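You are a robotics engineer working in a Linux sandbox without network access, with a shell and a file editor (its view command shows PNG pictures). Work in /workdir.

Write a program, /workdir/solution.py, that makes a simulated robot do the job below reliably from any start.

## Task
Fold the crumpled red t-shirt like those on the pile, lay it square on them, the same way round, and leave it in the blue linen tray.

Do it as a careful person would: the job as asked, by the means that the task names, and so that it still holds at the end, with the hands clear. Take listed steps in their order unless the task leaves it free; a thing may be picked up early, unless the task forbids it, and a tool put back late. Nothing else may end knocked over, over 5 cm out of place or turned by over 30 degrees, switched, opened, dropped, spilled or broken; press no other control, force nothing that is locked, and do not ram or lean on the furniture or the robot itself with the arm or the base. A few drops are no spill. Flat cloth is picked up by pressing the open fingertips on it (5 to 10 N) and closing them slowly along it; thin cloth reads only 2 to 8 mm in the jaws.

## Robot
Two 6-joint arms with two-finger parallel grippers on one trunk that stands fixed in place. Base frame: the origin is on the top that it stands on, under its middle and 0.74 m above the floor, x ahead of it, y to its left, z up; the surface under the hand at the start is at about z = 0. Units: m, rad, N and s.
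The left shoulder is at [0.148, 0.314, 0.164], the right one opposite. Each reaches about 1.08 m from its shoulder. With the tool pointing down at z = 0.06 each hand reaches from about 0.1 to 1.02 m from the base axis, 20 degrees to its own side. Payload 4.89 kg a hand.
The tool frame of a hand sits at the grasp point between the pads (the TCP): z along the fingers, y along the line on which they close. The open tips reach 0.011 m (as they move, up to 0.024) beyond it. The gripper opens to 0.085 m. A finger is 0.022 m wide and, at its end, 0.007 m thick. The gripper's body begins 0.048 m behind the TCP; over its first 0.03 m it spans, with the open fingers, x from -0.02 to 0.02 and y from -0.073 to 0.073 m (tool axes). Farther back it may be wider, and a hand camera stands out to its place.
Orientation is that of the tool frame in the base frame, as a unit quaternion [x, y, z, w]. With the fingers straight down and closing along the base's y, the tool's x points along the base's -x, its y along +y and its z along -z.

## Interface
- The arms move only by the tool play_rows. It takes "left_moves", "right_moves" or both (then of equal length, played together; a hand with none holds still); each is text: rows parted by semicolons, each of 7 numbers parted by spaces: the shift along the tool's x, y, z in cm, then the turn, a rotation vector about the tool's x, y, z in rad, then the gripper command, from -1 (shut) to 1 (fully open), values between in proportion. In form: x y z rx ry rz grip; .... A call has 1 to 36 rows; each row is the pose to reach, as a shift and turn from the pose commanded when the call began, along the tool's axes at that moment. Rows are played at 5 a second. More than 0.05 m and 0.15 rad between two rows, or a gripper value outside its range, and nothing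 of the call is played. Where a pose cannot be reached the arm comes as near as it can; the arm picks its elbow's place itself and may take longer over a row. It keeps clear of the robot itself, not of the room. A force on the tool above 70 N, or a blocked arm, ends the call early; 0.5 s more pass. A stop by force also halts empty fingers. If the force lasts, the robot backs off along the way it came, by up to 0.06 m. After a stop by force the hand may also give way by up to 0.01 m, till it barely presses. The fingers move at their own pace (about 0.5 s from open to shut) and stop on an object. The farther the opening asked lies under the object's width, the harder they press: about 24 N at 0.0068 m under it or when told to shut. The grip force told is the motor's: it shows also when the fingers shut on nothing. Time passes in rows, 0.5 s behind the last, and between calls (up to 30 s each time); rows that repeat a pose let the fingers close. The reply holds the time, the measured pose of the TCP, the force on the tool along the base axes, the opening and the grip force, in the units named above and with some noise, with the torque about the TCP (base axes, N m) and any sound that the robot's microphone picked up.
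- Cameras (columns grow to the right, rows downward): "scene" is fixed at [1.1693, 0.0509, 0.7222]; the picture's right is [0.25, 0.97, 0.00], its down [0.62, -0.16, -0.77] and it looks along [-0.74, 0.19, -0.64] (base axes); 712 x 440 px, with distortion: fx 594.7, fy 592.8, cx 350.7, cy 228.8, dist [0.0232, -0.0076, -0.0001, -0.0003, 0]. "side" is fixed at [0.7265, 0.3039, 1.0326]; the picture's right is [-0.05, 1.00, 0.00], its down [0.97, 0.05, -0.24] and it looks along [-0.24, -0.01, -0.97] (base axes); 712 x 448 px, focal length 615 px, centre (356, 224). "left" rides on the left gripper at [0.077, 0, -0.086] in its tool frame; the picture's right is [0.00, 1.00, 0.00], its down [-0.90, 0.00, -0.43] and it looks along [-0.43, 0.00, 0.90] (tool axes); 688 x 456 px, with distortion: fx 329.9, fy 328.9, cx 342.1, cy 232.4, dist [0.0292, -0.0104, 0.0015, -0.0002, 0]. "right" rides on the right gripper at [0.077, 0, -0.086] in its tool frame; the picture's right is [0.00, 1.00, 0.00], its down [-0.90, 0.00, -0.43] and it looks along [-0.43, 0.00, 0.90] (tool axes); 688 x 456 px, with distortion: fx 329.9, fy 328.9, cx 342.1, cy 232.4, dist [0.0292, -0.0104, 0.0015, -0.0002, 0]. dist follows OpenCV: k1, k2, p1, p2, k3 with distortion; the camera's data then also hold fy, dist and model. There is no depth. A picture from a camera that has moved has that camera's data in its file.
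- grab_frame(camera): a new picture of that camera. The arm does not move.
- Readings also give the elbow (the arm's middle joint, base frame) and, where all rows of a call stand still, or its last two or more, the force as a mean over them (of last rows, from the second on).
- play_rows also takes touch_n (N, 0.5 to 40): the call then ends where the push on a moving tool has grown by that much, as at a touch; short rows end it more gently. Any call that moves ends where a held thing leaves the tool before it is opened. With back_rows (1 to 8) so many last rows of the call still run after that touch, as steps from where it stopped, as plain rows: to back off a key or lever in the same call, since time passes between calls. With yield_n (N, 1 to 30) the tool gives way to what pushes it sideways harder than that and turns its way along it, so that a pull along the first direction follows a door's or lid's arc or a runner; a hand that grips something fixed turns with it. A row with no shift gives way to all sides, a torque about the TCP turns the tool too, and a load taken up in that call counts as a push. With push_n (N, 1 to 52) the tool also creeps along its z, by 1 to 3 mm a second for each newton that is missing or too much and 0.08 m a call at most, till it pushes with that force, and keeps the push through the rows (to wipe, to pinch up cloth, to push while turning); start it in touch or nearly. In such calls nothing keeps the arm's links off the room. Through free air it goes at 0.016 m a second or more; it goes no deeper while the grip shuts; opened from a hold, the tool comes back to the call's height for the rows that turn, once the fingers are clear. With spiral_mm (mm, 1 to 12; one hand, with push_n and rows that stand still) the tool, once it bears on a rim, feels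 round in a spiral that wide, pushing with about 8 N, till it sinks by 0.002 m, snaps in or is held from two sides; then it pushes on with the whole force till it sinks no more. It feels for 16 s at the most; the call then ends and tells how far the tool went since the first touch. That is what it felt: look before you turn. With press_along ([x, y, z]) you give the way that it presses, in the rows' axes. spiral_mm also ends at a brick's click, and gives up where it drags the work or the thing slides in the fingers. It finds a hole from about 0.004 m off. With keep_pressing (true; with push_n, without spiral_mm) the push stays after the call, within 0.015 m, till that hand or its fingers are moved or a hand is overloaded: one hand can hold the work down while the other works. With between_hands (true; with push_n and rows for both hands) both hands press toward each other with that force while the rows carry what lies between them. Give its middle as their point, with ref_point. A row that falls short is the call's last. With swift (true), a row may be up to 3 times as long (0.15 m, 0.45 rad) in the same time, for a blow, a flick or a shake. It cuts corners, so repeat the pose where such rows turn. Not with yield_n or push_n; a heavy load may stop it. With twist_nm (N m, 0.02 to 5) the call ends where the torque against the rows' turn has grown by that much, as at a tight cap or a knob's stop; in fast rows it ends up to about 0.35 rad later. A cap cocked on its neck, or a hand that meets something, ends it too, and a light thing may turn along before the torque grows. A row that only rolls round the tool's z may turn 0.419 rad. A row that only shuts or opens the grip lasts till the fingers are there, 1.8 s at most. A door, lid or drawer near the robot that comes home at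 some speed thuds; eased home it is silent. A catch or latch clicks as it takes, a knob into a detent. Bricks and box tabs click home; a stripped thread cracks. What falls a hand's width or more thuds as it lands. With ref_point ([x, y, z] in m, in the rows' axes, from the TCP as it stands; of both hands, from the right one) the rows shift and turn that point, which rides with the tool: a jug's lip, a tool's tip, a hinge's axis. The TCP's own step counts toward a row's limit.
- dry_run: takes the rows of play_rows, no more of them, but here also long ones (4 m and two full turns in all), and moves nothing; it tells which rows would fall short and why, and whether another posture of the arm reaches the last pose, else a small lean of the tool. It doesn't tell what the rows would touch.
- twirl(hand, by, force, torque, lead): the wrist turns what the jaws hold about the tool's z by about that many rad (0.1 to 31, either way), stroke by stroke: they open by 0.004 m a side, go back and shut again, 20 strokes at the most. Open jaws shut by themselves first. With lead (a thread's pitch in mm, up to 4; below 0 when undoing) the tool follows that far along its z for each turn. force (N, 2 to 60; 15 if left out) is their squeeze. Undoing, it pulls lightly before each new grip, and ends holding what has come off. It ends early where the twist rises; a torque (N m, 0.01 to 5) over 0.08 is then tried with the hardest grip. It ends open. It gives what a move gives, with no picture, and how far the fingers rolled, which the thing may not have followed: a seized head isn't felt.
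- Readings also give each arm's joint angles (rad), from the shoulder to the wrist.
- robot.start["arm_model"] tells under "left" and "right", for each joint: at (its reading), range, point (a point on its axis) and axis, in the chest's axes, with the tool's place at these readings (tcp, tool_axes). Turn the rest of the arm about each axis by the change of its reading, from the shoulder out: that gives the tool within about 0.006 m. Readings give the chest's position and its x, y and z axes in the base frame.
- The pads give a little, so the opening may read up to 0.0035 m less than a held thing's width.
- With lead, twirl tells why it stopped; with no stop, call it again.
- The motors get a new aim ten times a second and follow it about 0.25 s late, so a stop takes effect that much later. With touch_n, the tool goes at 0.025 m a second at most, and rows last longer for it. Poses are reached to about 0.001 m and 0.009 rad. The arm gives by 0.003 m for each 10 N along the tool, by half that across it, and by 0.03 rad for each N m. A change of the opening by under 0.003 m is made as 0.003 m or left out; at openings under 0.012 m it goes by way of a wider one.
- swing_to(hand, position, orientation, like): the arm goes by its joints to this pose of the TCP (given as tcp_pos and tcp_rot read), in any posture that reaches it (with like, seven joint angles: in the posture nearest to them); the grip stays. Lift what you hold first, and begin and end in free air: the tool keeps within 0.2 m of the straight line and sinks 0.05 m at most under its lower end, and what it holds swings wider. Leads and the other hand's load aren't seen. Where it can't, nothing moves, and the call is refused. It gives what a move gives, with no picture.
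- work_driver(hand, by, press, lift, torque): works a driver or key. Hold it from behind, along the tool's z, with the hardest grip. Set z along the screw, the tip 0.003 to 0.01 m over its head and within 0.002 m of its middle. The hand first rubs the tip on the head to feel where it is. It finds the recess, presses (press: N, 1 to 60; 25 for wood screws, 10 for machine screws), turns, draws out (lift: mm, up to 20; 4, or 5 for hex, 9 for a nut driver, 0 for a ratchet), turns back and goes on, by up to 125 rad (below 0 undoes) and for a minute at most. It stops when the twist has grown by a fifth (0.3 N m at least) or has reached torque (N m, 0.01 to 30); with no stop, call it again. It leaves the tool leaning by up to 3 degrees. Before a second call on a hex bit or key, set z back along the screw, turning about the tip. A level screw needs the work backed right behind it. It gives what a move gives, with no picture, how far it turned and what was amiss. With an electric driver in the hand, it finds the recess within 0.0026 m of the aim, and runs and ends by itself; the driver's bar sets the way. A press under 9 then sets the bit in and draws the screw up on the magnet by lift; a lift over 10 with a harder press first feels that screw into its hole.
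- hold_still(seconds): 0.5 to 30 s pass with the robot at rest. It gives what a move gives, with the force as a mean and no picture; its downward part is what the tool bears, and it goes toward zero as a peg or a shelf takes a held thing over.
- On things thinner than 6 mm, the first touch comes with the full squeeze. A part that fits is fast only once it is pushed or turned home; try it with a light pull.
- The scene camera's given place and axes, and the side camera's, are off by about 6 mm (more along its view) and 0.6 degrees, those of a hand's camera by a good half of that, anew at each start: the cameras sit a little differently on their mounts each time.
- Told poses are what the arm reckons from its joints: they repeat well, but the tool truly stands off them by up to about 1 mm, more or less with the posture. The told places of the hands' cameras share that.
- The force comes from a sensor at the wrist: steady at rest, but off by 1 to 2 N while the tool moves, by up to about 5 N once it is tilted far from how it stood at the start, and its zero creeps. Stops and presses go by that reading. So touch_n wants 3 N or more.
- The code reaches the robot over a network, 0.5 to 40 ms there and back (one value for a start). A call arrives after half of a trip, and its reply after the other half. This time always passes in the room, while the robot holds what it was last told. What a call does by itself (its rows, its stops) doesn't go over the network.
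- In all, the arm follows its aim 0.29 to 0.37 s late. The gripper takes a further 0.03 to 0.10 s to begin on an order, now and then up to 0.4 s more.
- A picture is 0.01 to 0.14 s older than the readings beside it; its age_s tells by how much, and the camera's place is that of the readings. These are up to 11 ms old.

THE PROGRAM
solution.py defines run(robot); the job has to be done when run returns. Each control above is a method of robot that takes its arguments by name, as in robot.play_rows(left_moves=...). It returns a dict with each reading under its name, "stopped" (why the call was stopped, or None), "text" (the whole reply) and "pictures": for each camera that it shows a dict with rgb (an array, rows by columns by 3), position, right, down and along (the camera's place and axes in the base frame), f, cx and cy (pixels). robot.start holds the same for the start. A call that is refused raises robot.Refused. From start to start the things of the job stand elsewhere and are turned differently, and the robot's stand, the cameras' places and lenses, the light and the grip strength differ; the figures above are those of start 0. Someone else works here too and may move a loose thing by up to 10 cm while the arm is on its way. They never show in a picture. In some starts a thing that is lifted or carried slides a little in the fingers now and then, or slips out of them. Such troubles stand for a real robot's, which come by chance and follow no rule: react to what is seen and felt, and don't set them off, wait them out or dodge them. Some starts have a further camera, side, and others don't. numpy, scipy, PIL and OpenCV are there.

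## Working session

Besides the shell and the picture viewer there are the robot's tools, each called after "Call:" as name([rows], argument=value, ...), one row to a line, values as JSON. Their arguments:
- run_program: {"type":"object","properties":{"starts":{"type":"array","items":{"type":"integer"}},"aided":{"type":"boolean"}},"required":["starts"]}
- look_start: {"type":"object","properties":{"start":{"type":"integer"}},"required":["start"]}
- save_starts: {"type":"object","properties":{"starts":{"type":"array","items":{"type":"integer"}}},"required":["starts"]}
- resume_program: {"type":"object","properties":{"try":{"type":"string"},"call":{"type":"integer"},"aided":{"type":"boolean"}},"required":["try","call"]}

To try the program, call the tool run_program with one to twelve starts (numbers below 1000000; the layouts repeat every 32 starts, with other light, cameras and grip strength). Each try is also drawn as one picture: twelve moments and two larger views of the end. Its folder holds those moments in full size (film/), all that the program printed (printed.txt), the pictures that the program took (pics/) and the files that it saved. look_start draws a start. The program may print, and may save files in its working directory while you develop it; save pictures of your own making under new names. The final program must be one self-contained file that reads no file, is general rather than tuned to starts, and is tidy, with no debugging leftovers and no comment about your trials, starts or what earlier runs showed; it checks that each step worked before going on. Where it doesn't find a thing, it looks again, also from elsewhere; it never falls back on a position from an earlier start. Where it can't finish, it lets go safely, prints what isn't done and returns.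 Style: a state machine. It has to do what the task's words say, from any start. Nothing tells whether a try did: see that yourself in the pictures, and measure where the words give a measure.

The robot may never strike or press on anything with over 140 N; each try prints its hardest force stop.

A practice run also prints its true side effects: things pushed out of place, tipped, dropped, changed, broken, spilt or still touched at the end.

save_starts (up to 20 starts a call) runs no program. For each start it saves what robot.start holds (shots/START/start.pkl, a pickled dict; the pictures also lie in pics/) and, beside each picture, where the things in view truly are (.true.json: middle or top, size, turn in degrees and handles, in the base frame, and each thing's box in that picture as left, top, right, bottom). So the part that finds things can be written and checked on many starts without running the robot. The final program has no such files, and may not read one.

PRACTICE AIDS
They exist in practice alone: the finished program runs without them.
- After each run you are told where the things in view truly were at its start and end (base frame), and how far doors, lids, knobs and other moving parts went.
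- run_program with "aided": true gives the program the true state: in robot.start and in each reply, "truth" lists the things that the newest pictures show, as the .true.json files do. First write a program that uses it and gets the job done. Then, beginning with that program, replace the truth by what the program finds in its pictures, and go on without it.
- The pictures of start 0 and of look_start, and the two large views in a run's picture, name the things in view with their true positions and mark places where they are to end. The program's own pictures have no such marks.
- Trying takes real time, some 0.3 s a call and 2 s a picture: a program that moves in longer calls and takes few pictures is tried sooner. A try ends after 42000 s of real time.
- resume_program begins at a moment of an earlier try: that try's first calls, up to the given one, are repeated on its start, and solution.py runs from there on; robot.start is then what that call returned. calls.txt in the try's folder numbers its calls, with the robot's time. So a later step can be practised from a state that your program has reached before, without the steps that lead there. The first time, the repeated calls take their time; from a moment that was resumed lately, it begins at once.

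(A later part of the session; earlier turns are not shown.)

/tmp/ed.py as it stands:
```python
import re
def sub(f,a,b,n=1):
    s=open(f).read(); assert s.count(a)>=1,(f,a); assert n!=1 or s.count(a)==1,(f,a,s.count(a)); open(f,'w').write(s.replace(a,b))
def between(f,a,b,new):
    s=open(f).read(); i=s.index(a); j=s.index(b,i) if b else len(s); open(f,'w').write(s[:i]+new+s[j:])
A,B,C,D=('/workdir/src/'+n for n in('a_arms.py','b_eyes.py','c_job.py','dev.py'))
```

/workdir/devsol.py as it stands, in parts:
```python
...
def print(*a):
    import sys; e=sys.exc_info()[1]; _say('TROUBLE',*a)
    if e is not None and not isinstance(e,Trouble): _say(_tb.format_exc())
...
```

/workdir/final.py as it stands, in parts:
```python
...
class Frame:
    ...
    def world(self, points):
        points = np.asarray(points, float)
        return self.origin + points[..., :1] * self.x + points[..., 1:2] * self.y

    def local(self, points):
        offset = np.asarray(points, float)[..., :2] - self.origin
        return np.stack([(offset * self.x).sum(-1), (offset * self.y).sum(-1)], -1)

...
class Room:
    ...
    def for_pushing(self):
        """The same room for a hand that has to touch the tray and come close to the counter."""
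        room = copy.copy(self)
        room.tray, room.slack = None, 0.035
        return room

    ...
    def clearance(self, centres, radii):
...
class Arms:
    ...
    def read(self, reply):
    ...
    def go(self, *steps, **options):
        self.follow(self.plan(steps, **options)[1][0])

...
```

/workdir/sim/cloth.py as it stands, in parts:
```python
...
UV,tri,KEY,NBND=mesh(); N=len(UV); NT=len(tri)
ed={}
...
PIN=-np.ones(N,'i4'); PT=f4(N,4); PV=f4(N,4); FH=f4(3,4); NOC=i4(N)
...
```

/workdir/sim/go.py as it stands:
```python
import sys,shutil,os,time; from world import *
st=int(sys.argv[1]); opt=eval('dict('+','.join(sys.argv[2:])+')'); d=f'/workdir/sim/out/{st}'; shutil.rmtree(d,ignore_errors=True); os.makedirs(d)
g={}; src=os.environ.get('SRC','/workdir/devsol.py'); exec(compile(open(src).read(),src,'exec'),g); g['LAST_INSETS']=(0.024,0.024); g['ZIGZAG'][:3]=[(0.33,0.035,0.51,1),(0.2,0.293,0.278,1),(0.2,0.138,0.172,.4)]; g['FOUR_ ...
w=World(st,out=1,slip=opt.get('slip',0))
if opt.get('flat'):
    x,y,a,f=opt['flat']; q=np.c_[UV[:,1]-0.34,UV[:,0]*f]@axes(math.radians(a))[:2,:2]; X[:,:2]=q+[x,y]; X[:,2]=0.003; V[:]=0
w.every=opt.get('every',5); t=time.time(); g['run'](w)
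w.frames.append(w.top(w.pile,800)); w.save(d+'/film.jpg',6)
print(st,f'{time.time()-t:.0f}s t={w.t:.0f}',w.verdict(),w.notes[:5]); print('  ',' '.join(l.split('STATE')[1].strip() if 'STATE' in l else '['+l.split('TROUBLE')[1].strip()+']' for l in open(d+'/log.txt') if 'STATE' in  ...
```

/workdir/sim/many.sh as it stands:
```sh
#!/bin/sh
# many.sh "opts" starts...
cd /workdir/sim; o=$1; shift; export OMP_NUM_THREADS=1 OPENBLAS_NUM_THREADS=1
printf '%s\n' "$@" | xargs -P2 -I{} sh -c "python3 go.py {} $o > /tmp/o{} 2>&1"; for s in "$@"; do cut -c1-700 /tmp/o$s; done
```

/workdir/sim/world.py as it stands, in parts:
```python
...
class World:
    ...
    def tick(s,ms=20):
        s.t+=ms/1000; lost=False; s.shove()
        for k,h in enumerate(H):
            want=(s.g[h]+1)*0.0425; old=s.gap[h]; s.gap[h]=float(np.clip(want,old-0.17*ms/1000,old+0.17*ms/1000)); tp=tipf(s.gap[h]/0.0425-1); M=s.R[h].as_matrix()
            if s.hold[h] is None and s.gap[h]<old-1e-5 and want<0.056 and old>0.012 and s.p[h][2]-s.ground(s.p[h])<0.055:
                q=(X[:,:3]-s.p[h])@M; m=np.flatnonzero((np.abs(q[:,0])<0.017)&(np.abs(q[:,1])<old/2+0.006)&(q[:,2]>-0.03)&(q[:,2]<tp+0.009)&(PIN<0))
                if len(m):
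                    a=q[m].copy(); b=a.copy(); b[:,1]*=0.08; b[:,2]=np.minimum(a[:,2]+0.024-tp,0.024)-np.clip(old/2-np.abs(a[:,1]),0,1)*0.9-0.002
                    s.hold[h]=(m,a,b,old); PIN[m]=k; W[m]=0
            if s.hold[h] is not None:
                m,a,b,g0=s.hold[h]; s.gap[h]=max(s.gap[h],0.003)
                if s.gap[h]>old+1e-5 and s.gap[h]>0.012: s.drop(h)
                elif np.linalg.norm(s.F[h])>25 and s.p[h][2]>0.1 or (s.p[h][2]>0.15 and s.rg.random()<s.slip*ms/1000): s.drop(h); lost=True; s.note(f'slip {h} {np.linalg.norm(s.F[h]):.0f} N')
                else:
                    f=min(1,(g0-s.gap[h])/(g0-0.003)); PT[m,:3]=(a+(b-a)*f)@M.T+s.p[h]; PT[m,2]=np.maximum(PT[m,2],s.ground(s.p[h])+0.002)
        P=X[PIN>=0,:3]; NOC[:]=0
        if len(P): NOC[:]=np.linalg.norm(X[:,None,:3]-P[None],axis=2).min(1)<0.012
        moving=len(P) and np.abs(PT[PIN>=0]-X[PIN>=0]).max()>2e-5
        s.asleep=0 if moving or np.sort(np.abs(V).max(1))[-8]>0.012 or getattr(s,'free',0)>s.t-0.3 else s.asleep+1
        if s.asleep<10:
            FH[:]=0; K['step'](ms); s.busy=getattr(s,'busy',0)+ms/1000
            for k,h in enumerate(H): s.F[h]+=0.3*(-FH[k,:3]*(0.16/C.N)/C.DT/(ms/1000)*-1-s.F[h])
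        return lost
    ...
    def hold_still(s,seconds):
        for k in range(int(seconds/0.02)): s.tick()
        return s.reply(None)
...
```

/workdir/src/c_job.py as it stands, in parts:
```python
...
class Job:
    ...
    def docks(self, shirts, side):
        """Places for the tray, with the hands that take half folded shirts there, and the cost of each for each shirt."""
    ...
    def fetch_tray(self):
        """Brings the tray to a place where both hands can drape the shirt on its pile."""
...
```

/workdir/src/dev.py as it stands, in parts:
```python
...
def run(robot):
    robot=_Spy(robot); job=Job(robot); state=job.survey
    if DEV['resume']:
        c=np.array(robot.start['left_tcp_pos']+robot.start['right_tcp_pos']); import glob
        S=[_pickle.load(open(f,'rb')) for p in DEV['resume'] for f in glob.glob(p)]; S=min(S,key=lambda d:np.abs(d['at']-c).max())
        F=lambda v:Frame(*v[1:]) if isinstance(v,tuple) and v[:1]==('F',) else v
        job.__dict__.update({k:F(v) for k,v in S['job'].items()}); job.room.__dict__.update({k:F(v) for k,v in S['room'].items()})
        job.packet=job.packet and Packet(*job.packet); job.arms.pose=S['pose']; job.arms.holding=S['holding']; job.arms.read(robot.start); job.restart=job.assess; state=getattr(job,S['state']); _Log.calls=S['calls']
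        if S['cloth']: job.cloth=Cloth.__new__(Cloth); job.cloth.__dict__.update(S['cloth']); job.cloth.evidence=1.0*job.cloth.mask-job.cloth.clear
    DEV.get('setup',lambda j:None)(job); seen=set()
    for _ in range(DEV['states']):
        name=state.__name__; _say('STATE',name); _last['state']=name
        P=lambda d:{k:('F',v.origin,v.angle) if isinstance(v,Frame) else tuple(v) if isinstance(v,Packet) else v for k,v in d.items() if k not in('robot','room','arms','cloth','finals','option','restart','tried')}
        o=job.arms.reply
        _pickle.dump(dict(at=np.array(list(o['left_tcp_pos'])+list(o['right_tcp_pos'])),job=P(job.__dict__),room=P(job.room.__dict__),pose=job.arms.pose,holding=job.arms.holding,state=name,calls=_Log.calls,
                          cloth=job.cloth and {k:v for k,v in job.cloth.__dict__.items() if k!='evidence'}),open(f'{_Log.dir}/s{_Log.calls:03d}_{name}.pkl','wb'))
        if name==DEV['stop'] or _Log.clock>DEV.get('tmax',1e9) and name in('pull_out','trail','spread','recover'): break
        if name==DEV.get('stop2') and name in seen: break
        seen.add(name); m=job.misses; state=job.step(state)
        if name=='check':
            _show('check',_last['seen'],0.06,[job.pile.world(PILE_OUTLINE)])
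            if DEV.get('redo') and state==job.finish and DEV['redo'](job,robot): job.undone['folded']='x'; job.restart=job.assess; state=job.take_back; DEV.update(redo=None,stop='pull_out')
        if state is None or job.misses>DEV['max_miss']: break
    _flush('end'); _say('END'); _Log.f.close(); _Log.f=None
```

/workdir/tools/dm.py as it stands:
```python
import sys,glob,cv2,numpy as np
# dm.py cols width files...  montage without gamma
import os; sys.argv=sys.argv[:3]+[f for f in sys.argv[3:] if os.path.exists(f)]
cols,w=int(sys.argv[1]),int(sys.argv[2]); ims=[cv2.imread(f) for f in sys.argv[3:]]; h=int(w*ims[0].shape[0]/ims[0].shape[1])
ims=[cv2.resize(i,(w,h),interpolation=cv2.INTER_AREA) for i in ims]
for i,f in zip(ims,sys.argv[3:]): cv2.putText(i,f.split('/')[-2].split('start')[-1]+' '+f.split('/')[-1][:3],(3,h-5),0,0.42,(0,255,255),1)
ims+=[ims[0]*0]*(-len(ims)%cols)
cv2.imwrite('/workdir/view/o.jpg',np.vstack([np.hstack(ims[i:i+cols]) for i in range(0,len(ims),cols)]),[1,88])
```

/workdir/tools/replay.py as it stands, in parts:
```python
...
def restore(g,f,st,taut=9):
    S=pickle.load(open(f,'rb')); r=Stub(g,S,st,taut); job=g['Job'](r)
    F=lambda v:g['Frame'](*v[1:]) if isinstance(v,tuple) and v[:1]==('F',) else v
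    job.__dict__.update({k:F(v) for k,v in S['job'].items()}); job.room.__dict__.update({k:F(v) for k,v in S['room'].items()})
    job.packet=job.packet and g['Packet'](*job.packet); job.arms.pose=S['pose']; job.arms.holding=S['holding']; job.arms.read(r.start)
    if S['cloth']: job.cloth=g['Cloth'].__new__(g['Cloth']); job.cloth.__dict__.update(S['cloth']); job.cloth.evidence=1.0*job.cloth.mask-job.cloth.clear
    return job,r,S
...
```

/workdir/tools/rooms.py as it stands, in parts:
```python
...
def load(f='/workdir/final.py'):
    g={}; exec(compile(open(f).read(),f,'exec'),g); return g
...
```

View /workdir/view/o.jpg

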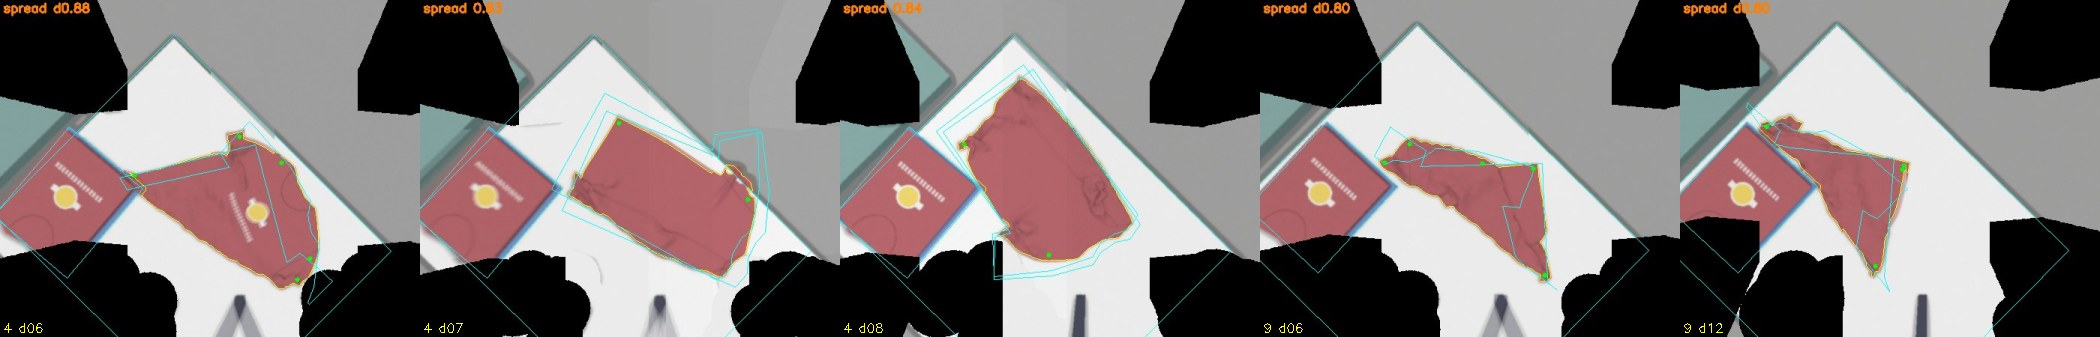

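```bash
cd /workdir && sed -n 150,215p sim/world.py; cat sim/cloth.py | head -60
```

```text
        if s.asleep<10:
            FH[:]=0; K['step'](ms); s.busy=getattr(s,'busy',0)+ms/1000
            for k,h in enumerate(H): s.F[h]+=0.3*(-FH[k,:3]*(0.16/C.N)/C.DT/(ms/1000)*-1-s.F[h])
        return lost
    def check(s,h,p,R):
        S,sl,q=arm(h,p,R)
        if sl<0 or abs(q['q6'])>3.05 or q['q3']>2.86 or q['s5']<0.17 or q['r']<0.15: s.note(f"unreach {h} {np.round(p,2)} {sl:.3f} "+' '.join(f'{a}={b:.2f}' for a,b in q.items()))
        body=S[S[:,3]>0.029][8:]
        for i,(c,ax,hh,_,_) in enumerate(s.boxes):
            d=(np.linalg.norm(np.maximum(np.abs((body[:,:3]-c)@ax.T)-hh,0),axis=1)-body[:,3]).min()
            if d<0: s.note(f'HIT box{i} {h} {d:.3f} at {np.round(p,2)}')
        d=np.hypot(S[:,0]+0.1*S[:,2],S[:,1])-S[:,3]-0.03
        if d.min()<0: s.note(f'HIT mast {h} {d.min():.3f}')
        t=p+R.apply([0,0,0.022])
        if t[2]<s.ground(t)-0.008 and s.g[h]<0.3: s.note(f'HIT tips {h} {t[2]-s.ground(t):.3f}')
        return S
    def hold_still(s,seconds):
        for k in range(int(seconds/0.02)): s.tick()
        return s.reply(None)
    def play_rows(s,left_moves=None,right_moves=None,swift=False,touch_n=None,push_n=None,**kw):
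        path={}
        if push_n:
            for h,m in zip(H,(left_moves,right_moves)):
                if m: z=s.R[h].apply([0,0,1]); t=s.p[h]+0.022*z; s.p[h]=s.p[h]+z*(s.ground(t)+0.001-t[2])/z[2]
        for h,m in zip(H,(left_moves,right_moves)):
            if not m: continue
            r=np.array([[float(x) for x in l.split()] for l in m.split(';')]); P=np.vstack([s.p[h],s.p[h]+s.R[h].apply(r[:,:3]/100)]); R=s.R[h]*Rot.from_rotvec(np.vstack([[0,0,0],r[:,3:6]])); f=3 if swift else 1
            if len(r)>36 or np.linalg.norm(np.diff(P,axis=0),axis=1).max()>0.05*f or (R[:-1].inv()*R[1:]).magnitude().max()>0.15*f or np.abs(r[:,6]).max()>1: raise s.Refused('rows')
            path[h]=(P,R,r[:,6]); n=len(r)
        for k in range(1,n+1):
            d=apart(*[s.check(h,*((path[h][0][k],path[h][1][k]) if h in path else (s.p[h],s.R[h]))) for h in H])
            if d<0: s.note(f'HIT arms {d:.3f}')
        dur=np.full(n,0.2)
        if touch_n: dur=np.maximum(dur,np.max([np.linalg.norm(np.diff(P,axis=0),axis=1) for P,_,_ in path.values()],0)/0.025)
        ts=np.r_[0,np.cumsum(dur)]; sl={h:Slerp(ts,path[h][1]) for h in path}; end=ts[-1]; t=0; stop=None; F0={h:s.F[h].copy() for h in H}; kern=np.linspace(0.1,0.46,10)
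        while t<end+0.5:
            t+=0.02; tt=np.clip(t-kern,0,end)
            for h,(P,R,g) in path.items():
                s.p[h]=np.array([np.interp(tt,ts,P[:,j]).mean() for j in range(3)]); s.R[h]=sl[h](tt.mean().clip(0,ts[-1]))
                s.g[h]=g[min(n-1,max(0,int(np.searchsorted(ts,min(max(t-0.08,0),end)))-1))]
            if s.tick() and not stop: stop='the held thing left the tool'; end=min(end,t)
            if touch_n and not stop and any(np.linalg.norm(s.F[h]-F0[h])>touch_n for h in path): stop='touch'; end=min(end,t)
            if s.out and s.t-getattr(s,'shot',-9)>getattr(s,'every',2.0): s.shot=s.t; s.film(getattr(s,'tag',''))
        return s.reply(stop)
    def verdict(s):
        q=(X[:,:3]-s.pile)@s.pa.T; lo,hi=q.min(0),q.max(0); e=np.r_[-0.186-lo[0],hi[0]-0.186,-0.143-lo[1],hi[1]-0.143]*100
        m=np.zeros((500,500),np.uint8)
        for t in (q[tri,:2]*500+250).round().astype('i4'): cv2.fillConvexPoly(m,t,1)
        fill=m.sum()/250000/np.prod((hi-lo)[:2]); neck=q[np.argmin(np.linalg.norm(UV-[0,0.632],axis=1))]
        d=np.argmin(np.linalg.norm(UV[tri].mean(1)-[0,0.465],axis=1)); up=np.cross(q[tri[d,1]]-q[tri[d,0]],q[tri[d,2]]-q[tri[d,0]])[2]>0
        ok=np.abs(e).max()<2.5 and abs(e[0]+e[1])<2.5 and abs(e[2]+e[3])<2.5 and fill>0.87 and up and neck[0]<-0.14 and abs(neck[1])<0.03 and hi[2]<0.1
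        ok=ok and np.linalg.norm(s.pile-s.home)<0.05
        return ok,f"tray {np.linalg.norm(s.pile-s.home):.3f} edges(near far right left) {e.round(1)} fill {fill:.2f} neck {neck.round(3)} up {up} top {hi[2]:.3f}"
    def save(s,name,cols=5):
        f=s.frames+[np.zeros_like(s.frames[0])]*(-len(s.frames)%cols)
        cv2.imwrite(name,np.vstack([np.hstack(f[i:i+cols]) for i in range(0,len(f),cols)])[:,:,::-1],[1,85])
import numpy as np, cv2
from scipy.spatial import Delaunay
import jit
HALF=[(0.233,0),(0.24,0.406),(0.292,0.387),(0.375,0.503),(0.208,0.603),(0.075,0.65),(0.03,0.632)]
OUT=np.array(HALF+[(-x,y) for x,y in HALF[::-1]])
def mesh(h=0.023):
    B=[]; key=[]
    for a,b in zip(OUT,np.roll(OUT,-1,0)):
        n=max(1,round(np.linalg.norm(b-a)/h)); key.append(len(B)); B+=[a+(b-a)*k/n for k in range(n)]
    c=(OUT*1000).astype(np.float32); ins=lambda p:cv2.pointPolygonTest(c,(float(p[0]*1000),float(p[1]*1000)),True)/1000
    rg=np.random.default_rng(0); I=[]
    for j,y in enumerate(np.arange(h*0.866,0.7,h*0.866)):
        for x in np.arange(-20,20)*h+(j%2)*h/2:
            if ins((x,y))>0.5*h: I.append(np.array([x,y])+rg.normal(0,h*0.07,2))
    U=np.array(B+I); t=Delaunay(U).simplices
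    cr=lambda t:(U[t[:,1],0]-U[t[:,0],0])*(U[t[:,2],1]-U[t[:,0],1])-(U[t[:,1],1]-U[t[:,0],1])*(U[t[:,2],0]-U[t[:,0],0])
    t=t[[ins(U[k].mean(0))>0.002 for k in t]]; f=cr(t)<0; t[f]=t[f][:,::-1]
    return U,t,key,len(B)
UV,tri,KEY,NBND=mesh(); N=len(UV); NT=len(tri)
ed={}
for t in tri:
    for k in range(3): ed.setdefault(tuple(sorted((t[k],t[(k+1)%3]))),[]).append(t[(k+2)%3])
el=list(ed); np.random.default_rng(1).shuffle(el); el=[tuple(e) for e in el]
f4=lambda *s:np.zeros(s,'f4'); i4=lambda *s:np.zeros(s,'i4')
TR=tri.astype('i4').copy(); E=np.array(el,'i4'); NE=len(E); EL=np.linalg.norm(UV[E[:,0]]-UV[E[:,1]],axis=1).astype('f4')
BI=np.array([[*e,*ed[e]] for e in el if len(ed[e])==2],'i4'); NB=len(BI); BK=f4(NB,4)
for k,q in enumerate(BI):
    w=np.linalg.svd(np.c_[UV[q],np.ones(4)].T)[2][-1]; BK[k]=w/np.linalg.norm(w)
U4=f4(N,4); U4[:,:2]=UV
X=f4(N,4); D=f4(N,4); V=f4(N,4); W=np.ones(N,'f4'); XR=f4(N,4); NRM=f4(N,4)
PIN=-np.ones(N,'i4'); PT=f4(N,4); PV=f4(N,4); FH=f4(3,4); NOC=i4(N)
MC=60000; CAND=i4(MC,5); ACT=i4(MC,4); AW=f4(MC,4); AN=f4(MC,4); CNT=i4(4)
BOX=f4(8,4,4); CYL=f4(4,4); PAR=f4(16)
GS=4096; HEAD=i4(GS); NXT=i4(NE+NT); CEN=f4(NE+NT,4); TMP=f4(4,4)
DT=1/3000; TH=0.005; MARG=0.009; CELL=0.045
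PAR[:7]=[0.55,0.5,1.0,2.5,1500,0.003,0.002]   # mu table, mu cloth, drag, normal drag, bending, bend damping
IW,IH=712,456; ZB=f4(IH,IW); ID=i4(IH,IW); BA=f4(IH,IW,4); RT=f4(20000,3,4)
SRC='''
def hsh(x:i,y:i,z:i)->i:
    return (x*73+y*619+z*1931)&4095
def ptri(p:v,a:v,b:v,c:v)->v:
    ab=b-a; ac=c-a; ap=p-a; d1=dot(ab,ap); d2=dot(ac,ap); aa=dot(ab,ab); bb=dot(ac,ac); m=dot(ab,ac)
    if d1<=0 and d2<=0: return vec(1,0,0)
    d3=d1-aa; d4=d2-m
    if d3>=0 and d4<=d3: return vec(0,1,0)
    vc=d1*d4-d3*d2
    if vc<=0 and d1>=0 and d3<=0: return vec(1-d1/aa,d1/aa,0)
    d5=d1-m; d6=d2-bb
    if d6>=0 and d5<=d6: return vec(0,0,1)
    vb=d5*d2-d1*d6
    if vb<=0 and d2>=0 and d6<=0: return vec(1-d2/bb,0,d2/bb)
    va=d3*d6-d5*d4
    if va<=0 and d4>=d3 and d5>=d6:
        w=(d4-d3)/(d4-d3+d5-d6+1e-20); return vec(0,1-w,w)
    s=1/(va+vb+vc+1e-30)
    return vec(va*s,vb*s,vc*s)
def pseg(a:v,b:v,c:v,d:v)->v:
    u=b-a; w=d-c; r=a-c; A=dot(u,u); B=dot(u,w); Cc=dot(w,w); e=dot(u,r); f=dot(w,r); den=A*Cc-B*B
    s=min(1.0,max(0.0,(B*f-e*Cc)/(den+1e-14))); t=min(1.0,max(0.0,(B*s+f)/Cc)); s=min(1.0,max(0.0,(B*t-e)/A))
    return vec(1-s,s,t-1,-t)
```

```bash
cd /workdir && cat > /tmp/e2.py <<'EOF'
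exec(open('/tmp/ed.py').read())
W='/workdir/sim/world.py'
sub(W,"PIN[m]=k; W[m]=0\n","PIN[m]=k; W[m]=0; getattr(s,'say',lambda *a:0)('    PIN',h,(UV[m][:,::-1]*1000).round().astype(int).tolist()[:14])\n")
G='/workdir/sim/go.py'
sub(G,"if opt.get('flat'):\n    x,y,a,f=opt['flat']; q","w.say=g['_say']\ndef flat(x,y,a,f):\n    q")
sub(G,"w.every=","""if opt.get('flat'): flat(*opt['flat'])
if opt.get('flat2'):
    a0=g['Job'].assess
    def assess(j):
        if opt.get('flat2'): flat(*opt.pop('flat2')); w.free=w.t; w.hold_still(1)
        return a0(j)
    g['Job'].assess=assess
w.every=""")
EOF
python3 /tmp/e2.py; time sim/many.sh "states=12 max_miss=1 every=2.5 'flat2=(0.46,0.078,-135,-1)'" 4 9;  python3 tools/dm.py 5 420 sim/out/4/d0[4-9]*.jpg sim/out/9/d0[4-9]*.jpg; grep -h "PIN\|STATE\|match" sim/out/[49]/log.txt | cut -c1-200
```

```text
4 48s t=68 (np.False_, 'tray 0.360 edges(near far right left) [-49.5  35.1  59.1 -56.9] fill 0.15 neck [ 0.511 -0.639  0.033] up False top 0.314') []
   survey make_room assess spread draw_flat fold_hem measure fetch_tray [fetch_tray: the arms cannot make the move] recover make_room assess pull_out
9 77s t=107 (np.False_, 'tray 0.148 edges(near far right left) [ -8.5  -4.9  35.7 -35.9] fill 0.68 neck [ 0.132 -0.311  0.025] up True top 0.061') []
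   survey make_room assess spread draw_flat fold_hem measure fetch_tray drape check [check: sticking out] take_back put_down
    0s t=  0.0 #0 STATE survey
    7s t=  3.4 #5 STATE make_room
   19s t= 17.6 #14 STATE assess
   21s t= 21.2 #20   match (0.699,0.315,225.1) iou 0.965
   21s t= 21.2 #20 STATE spread
   23s t= 24.1 #21     PIN left [[21, -162], [21, -136], [41, -170], [39, -149], [43, -124]]
   23s t= 24.1 #21     PIN right [[619, -164], [596, -171], [598, -152], [596, -130]]
   24s t= 29.7 #23 STATE draw_flat
   26s t= 37.4 #26 STATE fold_hem
   28s t= 40.8 #32   match (0.418,0.291,-121.0) iou 0.884
   28s t= 43.5 #33     PIN left [[0, -233], [0, -210], [0, -70], [0, -47], [21, -136], [18, -116], [20, -73], [19, -48], [39, -149], [43, -124], [42, -101], [41, -58], [58, -162], [61, -140]]
   28s t= 43.5 #33     PIN right [[0, 210], [20, 206], [38, 198], [41, 217]]
   31s t= 50.4 #36 STATE measure
   33s t= 52.7 #39   match (0.422,0.294,-121.7) iou 0.915
   33s t= 52.7 #39 STATE fetch_tray
   36s t= 55.1 #43 STATE recover
   37s t= 56.6 #44 STATE make_room
   37s t= 56.6 #44 STATE assess
   40s t= 59.4 #50 STATE pull_out
   45s t= 64.5 #57     PIN left [[203, 236], [417, 206], [418, 230], [439, 218], [459, 229]]
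    0s t=  0.0 #0 STATE survey
    6s t=  3.4 #5 STATE make_room
   17s t= 15.8 #14 STATE assess
   19s t= 19.4 #20   match (0.700,0.319,225.6) iou 0.980
   19s t= 19.4 #20 STATE spread
   21s t= 22.3 #21     PIN left [[21, -162], [21, -136], [18, -116], [39, -149]]
   21s t= 22.3 #21     PIN right [[619, -164], [596, -171], [598, -152], [596, -130]]
   23s t= 28.1 #23 STATE draw_flat
   25s t= 35.8 #26 STATE fold_hem
   26s t= 39.2 #32   match (0.425,0.294,-119.4) iou 0.913
   27s t= 41.9 #33     PIN left [[0, -163], [0, -93], [0, -70], [0, -47], [21, -162], [21, -136], [18, -116], [20, -93], [20, -73], [19, -48], [41, -170], [39, -149], [43, -124], [42, -101]]
   27s t= 41.9 #33     PIN right [[20, 206], [38, 198], [41, 217]]
   29s t= 48.8 #36 STATE measure
   31s t= 51.1 #39   match (0.417,0.309,-118.6) iou 0.930
   31s t= 51.1 #39 STATE fetch_tray
   49s t= 72.8 #53 STATE drape
   56s t= 75.3 #54     PIN left [[219, -160], [217, -135], [240, -171], [241, -150], [241, -129], [320, -174], [336, -184]]
   56s t= 75.3 #54     PIN right [[538, -162], [559, -151]]
   63s t= 89.9 #60 STATE check
   65s t= 92.2 #62 STATE take_back
   68s t= 96.7 #64     PIN left [[540, 312], [553, 292], [590, -229], [578, -250], [539, -95], [537, -67], [558, -216], [557, -101], [555, -78], [576, -210]]
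   70s t=100.1 #66 STATE put_down
real	1m17.982s
user	2m4.036s
sys	0m1.513s
```

View /workdir/view/o.jpg

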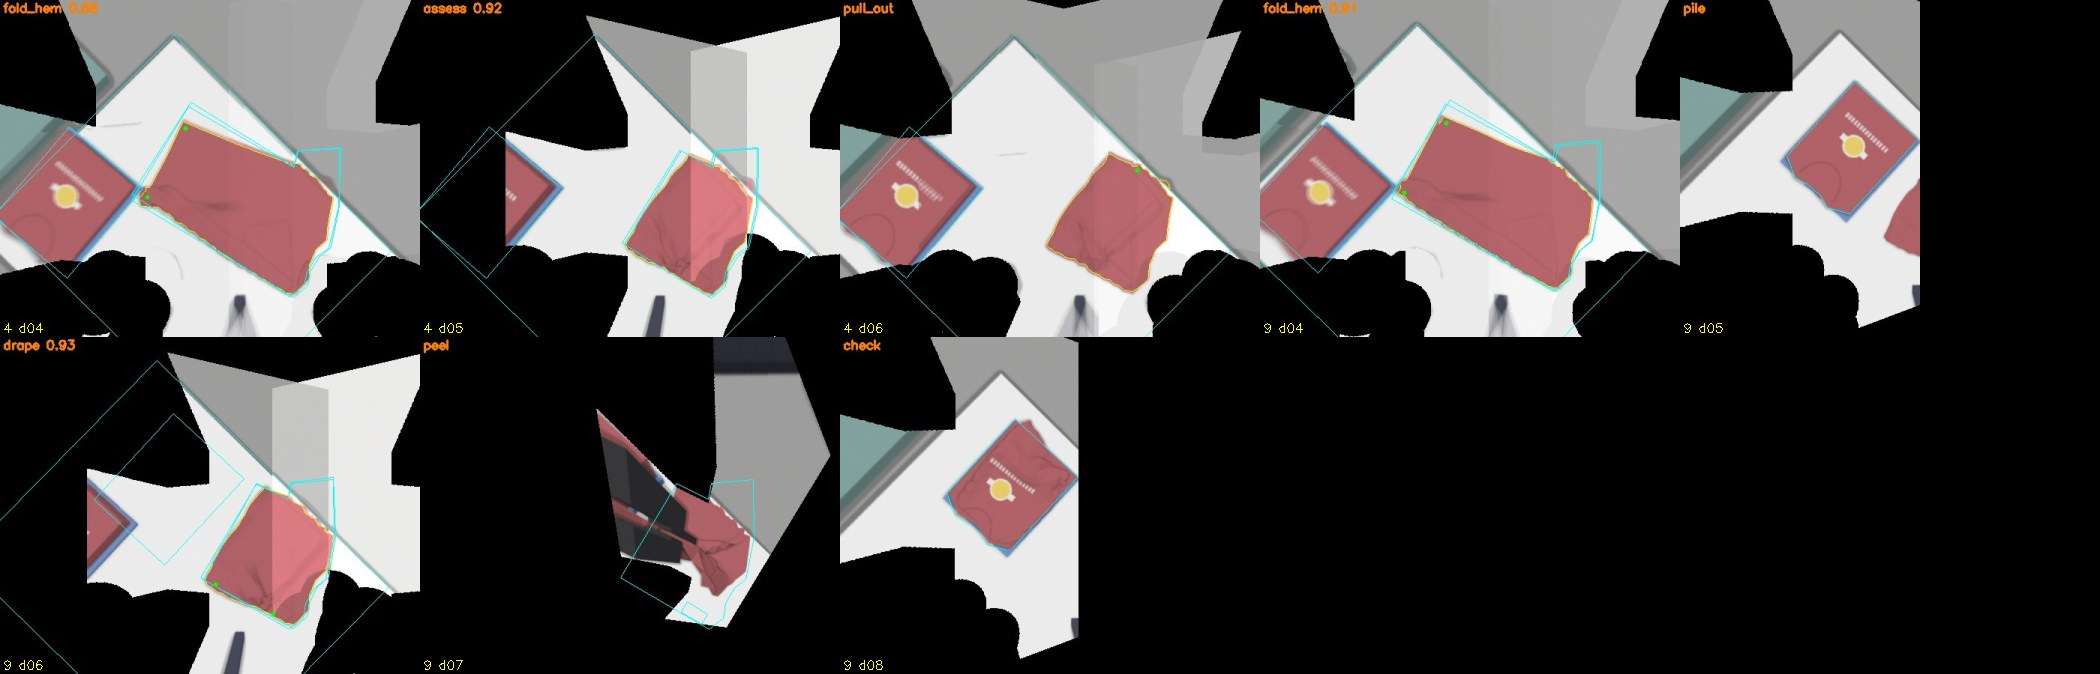

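```bash
cd /workdir && cat > /tmp/t2.py <<'EOF'
import re,glob,numpy as np,math
for f in sorted(glob.glob('runs/01[2-4]*/log.txt')):
    L=open(f).read().split('\n')
    for i,l in enumerate(L):
        if 'STATE draw_flat' in l:
            blk=[]; 
            for m in L[i+1:]:
                if 'STATE' in m and 'assess' not in m: nxt=m.split()[-1]; break
                blk.append(m)
            P=[np.array([eval(x) for x in re.findall(r'\| (\[[^\]]*\])',m)]) for m in blk if ' play ' in m]
            al=[m for m in blk if 'align' in m]
            if al and len(P)>2:
                x,y,a=map(float,re.search(r'align \(([^)]*)\)',al[0]).group(1).split(',')); a=math.radians(a); R=np.array([[math.cos(a),math.sin(a)],[-math.sin(a),math.cos(a)]])
                print(f[5:17],((P[1][:,:2]-[x,y])@R.T).round(3).tolist(),'taut',round(np.linalg.norm(P[0][0]-P[0][1]),3),nxt,al[0].split('mm')[1][:150])
EOF
python3 /tmp/t2.py; grep -n -A6 "STATE fetch_tray" sim/out/4/log.txt | cut -c1-200
```

```text
012_start0/l [[0.009, 0.216], [0.564, 0.241]] taut 0.569 fold_side  [3, 8, 10, 7, 3, 2, 3, 5, 6, 6, 7, 3, 5, 3, 6, 3, 6, 11, 3, 4, 8, 14, 18, 22, 26, 30, 32, 15, 13, 10, 6, 3, 5, 13, 19, 21]
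012_start21/ [[0.031, 0.228], [0.572, 0.213]] taut 0.569 fold_side  [20, 18, 7, 3, 3, 3, 4, 7, 11, 3, 3, 2, 3, 2, 3, 3, 12, 18, 3, 23, 29, 33, 37, 43, 52, 61, -1, 25, 22, 29, 25, 21, 18, 16, 12, 12]
012_start3/l [[0.018, -0.229], [0.57, -0.183]] taut 0.591 fold_side  [58, 54, 48, 45, 43, 39, 35, 32, 2, 18, 15, 6, 3, 3, 4, 2, 3, 3, 24, 18, 11, 6, 3, 6, 12, 18, 5, 20, 11, 6, 3, 7, 11, 16, 20, 13]
012_start7/l [[-0.006, -0.206], [0.551, -0.205]] taut 0.592 fold_side  [19, 15, 9, 6, 6, 5, 4, 5, 3, 3, 4, 3, 5, 3, 3, 3, 6, 9, 18, 15, 11, 9, 6, 3, 3, 7, 2, 5, 15, 11, 18, 18, 14, 16, 15, 13]
013_start11/ [[0.058, 0.231], [0.581, 0.232]] taut 0.538 spread  [-1, 4, 21, 4, 3, 3, 3, 5, 7, 10, 8, 3, 2, 3, 3, 11, 15, 19, 19, 42, 50, 56, 62, 71, 82, 100, 122, 86, 58, 37, 38, 63, 68, 77, 84, 62]
013_start11/ [[0.57, 0.182], [0.036, 0.194]] taut 0.552 fold_side  [8, 13, 28, 36, 43, 45, 45, 44, 43, 3, 3, 3, 2, 3, 5, 3, 2, 3, 3, 2, 3, 3, 2, 2, 5, 14, 33, 14, 28, 29, 28, 26, 26, 21, 14, 4]
013_start13/ [[0.032, -0.229], [0.569, -0.202]] taut 0.568 spread  [127, 106, 89, 75, 65, 57, 50, 26, 16, 29, 25, 13, 3, 2, 5, 2, 2, 3, 11, 9, 6, 3, 4, 3, 6, 19, 27, 38, 30, 23, 22, 27, 2, 12, 47, 86]
013_start13/ [[0.029, -0.228], [0.59, -0.217]] taut 0.585 spread  [86, 79, 75, 78, 72, 63, 55, 25, 18, 34, 28, 21, 3, 2, 3, 6, 3, 4, 6, 5, 3, 3, 3, 5, 6, 19, 10, -1, 18, 11, 7, 3, 9, 17, 5, 42]
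013_start13/ [[0.004, -0.196], [0.566, -0.182]] taut 0.599 fold_side  [8, 4, 5, 4, 3, 3, 3, 3, 3, 5, 4, 3, 5, 4, 6, 2, 4, 6, 56, 51, 47, 43, 38, 34, 32, 28, 29, 15, 14, 16, 18, 21, 23, 21, 16, 8]
013_start7/l [[-0.001, -0.195], [0.545, -0.202]] taut 0.595 fold_side  [2, 4, 3, 3, 2, 3, 3, 3, 6, 4, 2, 2, 6, 5, 8, 5, 6, 12, 50, 48, 46, 44, 41, 31, 27, 23, 14, 17, 14, 12, 11, 10, 9, 8, 9, 10]
013_start8/l [[0.085, -0.22], [0.627, -0.124]] taut 0.594 spread  [30, 27, 24, 16, 9, 3, 3, 2, 9, 4, 5, 4, 8, 3, 3, 3, 14, 20, 59, 50, 39, 30, 20, 9, 3, 26, -1, -1, 53, 44, 33, 24, 16, 7, 6, 15]
013_start8/l [[0.007, -0.225], [0.554, -0.231]] taut 0.592 fold_side  [30, 28, 26, 26, 26, 26, 26, 25, 2, 8, 9, 5, 11, 7, 8, 5, 3, 3, 11, 7, 4, 3, 2, 4, 5, 9, 5, 9, 10, 11, 12, 14, 14, 14, 17, 17]
014_start34/ [[0.09, -0.24], [0.05, 0.196]] taut 0.455 spread  [-1, 39, 33, 30, 26, 23, 18, 18, 19, 13, 2, 3, 5, 6, 3, 7, 30, 36, 5, 4, 3, 4, 3, 3, 10, 33, -1, 79, 78, 73, 66, 58, 51, 44, 36, 30]
014_start34/ [[0.008, -0.173], [0.56, -0.234]] taut 0.569 fold_side  [9, 11, 5, 3, 5, 4, 3, 3, 7, 4, 4, 2, 10, 5, 5, 3, 4, 4, 6, 8, 11, 14, 18, 23, 31, 33, 43, 4, 8, 5, 3, 4, 9, 12, 13, 12]
014_start37/ [[0.003, -0.198], [0.558, -0.283]] taut 0.57 spread  [9, 6, 5, 3, 6, 7, 9, 10, 5, 16, 14, 4, 3, 3, 4, 7, 4, 4, 2, 3, 4, 4, 4, 3, 3, 7, 20, 17, 13, 13, 16, 16, 15, 15, 14, 14]
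014_start37/ [[0.022, -0.278], [0.582, -0.22]] taut 0.594 fold_side  [61, 54, 48, 43, 38, 34, 32, 32, 2, 13, 9, 3, 3, 3, 3, 2, 3, 2, 24, 18, 13, 5, 3, 9, 22, 27, 18, 13, 3, 7, 14, 18, 22, 28, 29, 17]
014_start46/ [[0.008, 0.209], [0.565, 0.213]] taut 0.58 fold_side  [5, 8, 5, 2, 5, 10, 16, 19, 25, 5, 3, 3, 6, 4, 5, 3, 5, 10, 3, 3, 3, 4, 3, 5, 6, 10, 14, 8, 7, 6, 6, 6, 7, 11, 9, 4]
80:   33s t= 52.7 #39 STATE fetch_tray
81-   33s t= 54.4 #40   play  | [0.298, 0.552, 0.528] F[-1.2, 1.0, -0.5] g0.085 | [0.406, -0.42, 0.445] F[0.7, -0.1, -0.1] g0.085
82-   34s t= 54.4 #41   tray (0.297,0.571,139.6) seen 0.99
83-   36s t= 55.1 #42   play  | [0.297, 0.552, 0.528] F[0.6, -0.6, -0.3] g0.085 | [0.406, -0.42, 0.445] F[0.3, -0.7, -0.4] g0.085
84-   36s t= 55.1 #43   tray (0.297,0.572,319.5) seen 0.99
85-   36s t= 55.1 #43 TROUBLE fetch_tray: the arms cannot make the move
86-   36s t= 55.1 #43 STATE recover
```

```bash
cd /workdir && cat tools/replay.py; ls sim/out/4/*.pkl; cat > /tmp/t3.py <<'EOF'
import sys; sys.path.insert(0,'/workdir/tools'); from replay import *; import glob
g=load(); job,r,S=restore(g,glob.glob('/workdir/sim/out/4/s*fetch_tray.pkl')[0],4)
tray=job.room.tray; ways,costs=job.docks(job.shirt,job.side); print(costs.round(1).T); dock=ways[costs.argmin()][0]
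W,sh=g['push_ways'](tray,tray.local(dock.origin),0.01); print(tray.local(dock.origin),sh)
room=job.room.for_pushing()
for w in W:
  for leg in w:
    for st in leg:
      for turn in (0,-2*np.pi,2*np.pi):
        a=st.aims['left']; a=a._replace(yaw=a.yaw+turn); p=g['aimed'](a); shp,lee=g['arm_shape']('left',p)
        if abs(a.yaw-g['bearing'](p[0,:2]-[0.06,0.42]))<3.3: print(np.round(p[0],2),lee.round(2),room.clearance(shp[:,g['MOVING']],g['RADII'][g['MOVING']]).min().round(3))
EOF
python3 /tmp/t3.py
```

```text
import sys,pickle,numpy as np,math
from scipy.spatial.transform import Rotation as R
sys.path.insert(0,'/workdir/tools'); from rooms import load
np.set_printoptions(precision=3,suppress=True,linewidth=200)
H=('left','right')
class Stub:
    class Refused(Exception): pass
    def __init__(s,g,S,st,taut):
        s.g=g; s.taut=taut; s.start=pickle.load(open(f'/workdir/shots/{st%32}/start.pkl','rb')); s.calls=[]
        s.R={h:g['attitude'](S['pose'][h][None])[0] for h in H}; s.p={h:S['at'][3*k:3*k+3] for k,h in enumerate(H)}; s.gr={h:S['pose'][h][6] for h in H}; s.start.update(s.reply())
    def reply(s,stop=None):
        o=dict(stopped=stop,text='')
        for h in H: o[h+'_tcp_pos']=s.p[h].tolist(); o[h+'_tcp_rot']=s.R[h].as_quat().tolist(); o[h+'_finger_gap']=max(0.003,(s.gr[h]+1)*0.0425); o[h+'_force']=[0,0,0]
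        return o
    def play_rows(s,**k):
        P={};Q={}
        for h in H:
            if h+'_moves' in k:
                r=np.array([[float(x) for x in l.split()] for l in k[h+'_moves'].split(';')]); P[h]=s.p[h]+s.R[h].apply(r[:,:3]/100); Q[h]=s.R[h]*R.from_rotvec(r[:,3:6]); s.gr[h]=r[-1,6]
        n=-1; stop=None
        if 'touch_n' in k and len(P)==2:
            d=np.linalg.norm(P['left']-P['right'],axis=1)
            if d.max()>s.taut: n=int(np.argmax(d>s.taut)); stop='touch'
        s.calls.append((P,Q,k))
        for h in P: s.p[h]=P[h][n]; s.R[h]=Q[h][n]
        return s.reply(stop)
def restore(g,f,st,taut=9):
    S=pickle.load(open(f,'rb')); r=Stub(g,S,st,taut); job=g['Job'](r)
    F=lambda v:g['Frame'](*v[1:]) if isinstance(v,tuple) and v[:1]==('F',) else v
    job.__dict__.update({k:F(v) for k,v in S['job'].items()}); job.room.__dict__.update({k:F(v) for k,v in S['room'].items()})
    job.packet=job.packet and g['Packet'](*job.packet); job.arms.pose=S['pose']; job.arms.holding=S['holding']; job.arms.read(r.start)
    if S['cloth']: job.cloth=g['Cloth'].__new__(g['Cloth']); job.cloth.__dict__.update(S['cloth']); job.cloth.evidence=1.0*job.cloth.mask-job.cloth.clear
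    return job,r,S
if __name__=='__main__':
    g=load(); ns={}; exec(open('/workdir/exp/base.py').read(),ns)
    job,r,S=restore(g,sys.argv[1],int(sys.argv[2]),float(sys.argv[3])); getattr(job,S['state'])()
    P,Q,k=r.calls[int(sys.argv[4])]; print([a for a in k if 'moves' not in a])
    for i in range(len(P['left'])):
        t={h:P[h][i]+Q[h][i].apply([0,0,0.022]) for h in H}; q={h:ns['arm'](h,P[h][i],Q[h][i])[2] for h in H}
        print(i+1,P['left'][i],P['right'][i],f"{np.linalg.norm(t['left']-t['right']):.3f}",' | '.join(' '.join(f'{v:5.2f}' for v in q[h].values()) for h in H))
    print(list(q['left']))
sim/out/4/s000_survey.pkl
sim/out/4/s005_make_room.pkl
sim/out/4/s014_assess.pkl
sim/out/4/s020_spread.pkl
sim/out/4/s023_draw_flat.pkl
sim/out/4/s026_fold_hem.pkl
sim/out/4/s036_measure.pkl
sim/out/4/s039_fetch_tray.pkl
sim/out/4/s043_recover.pkl
sim/out/4/s044_assess.pkl
sim/out/4/s044_make_room.pkl
sim/out/4/s050_pull_out.pklTraceback (most recent call last):
  File "/tmp/t3.py", line 2, in <module>
    g=load(); job,r,S=restore(g,glob.glob('/workdir/sim/out/4/s*fetch_tray.pkl')[0],4)
                      ~~~~~~~^^^^^^^^^^^^^^^^^^^^^^^^^^^^^^^^^^^^^^^^^^^^^^^^^^^^^^^^^
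  File "/workdir/tools/replay.py", line 30, in restore
    job.__dict__.update({k:F(v) for k,v in S['job'].items()}); job.room.__dict__.update({k:F(v) for k,v in S['room'].items()})
                           ~^^^
  File "/workdir/tools/replay.py", line 29, in <lambda>
    F=lambda v:g['Frame'](*v[1:]) if isinstance(v,tuple) and v[:1]==('F',) else v
                                                             ^^^^^^^^^^^^^
ValueError: The truth value of an array with more than one element is ambiguous. Use a.any() or a.all()
```

```bash
cd /workdir && sed -i "s/isinstance(v,tuple) and v\[:1\]==('F',)/isinstance(v,tuple) and len(v)==3 and isinstance(v[0],str) and v[0]=='F'/" tools/replay.py src/dev.py && sed -i 's/job.restart=job.assess/job.restart=job.make_room/g' src/dev.py && python3 /tmp/t3.py
```

```text
[[ inf  inf  inf  inf  inf  inf  inf  inf  inf  inf  inf  inf  inf  inf 49.3 29.4 19.8 17.8 33.3  inf  inf  inf  inf  inf  inf  inf  inf]]
[ 0.353 -0.189] [ 0.353 -0.088]
[ 0.15  0.76  0.19 -0.7   0.12  0.    0.4 ] [[10.58  3.08  3.39  3.49  1.11  4.93]] 0.106
[ 0.16  0.76  0.05 -0.7   0.12  0.    0.4 ] [[13.04  1.44  3.26  3.48  1.17  4.49]] 0.072
[ 0.17  0.75 -0.   -0.7   0.12  0.    0.4 ] [[13.66  1.02  3.2   3.48  1.19  4.49]] 0.043
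[ 0.38  0.45 -0.   -0.7   0.12  0.    0.4 ] [[15.23 -0.02  1.75  3.47  3.95  3.44]] 0.043
[ 0.37  0.47  0.   -0.7   0.12  0.    0.4 ] [[15.38 -0.12  1.53  3.47  3.76  3.11]] 0.047
[ 0.35  0.49  0.19 -0.7   0.12  0.    0.4 ] [[12.15  2.03  1.18  3.46  3.48  2.74]] 0.055
[ 0.15  0.76  0.19  2.44 -0.12  0.    0.4 ] [[10.58  3.08  3.39  3.49  5.54  4.81]] 0.106
[ 0.16  0.76  0.05  2.44 -0.12  0.    0.4 ] [[13.04  1.44  3.26  3.48  5.48  3.92]] 0.072
[ 0.17  0.75 -0.    2.44 -0.12  0.    0.4 ] [[13.66  1.02  3.2   3.48  5.45  3.96]] 0.043
[ 0.38  0.45 -0.    2.44 -0.12  0.    0.4 ] [[15.23 -0.02  1.75  3.47  2.69  3.44]] 0.043
[ 0.37  0.47  0.    2.44 -0.12  0.    0.4 ] [[15.38 -0.12  1.53  3.47  2.89  3.11]] 0.047
[ 0.35  0.49  0.19  2.44 -0.12  0.    0.4 ] [[12.15  2.03  1.18  3.46  3.17  2.74]] 0.055
```

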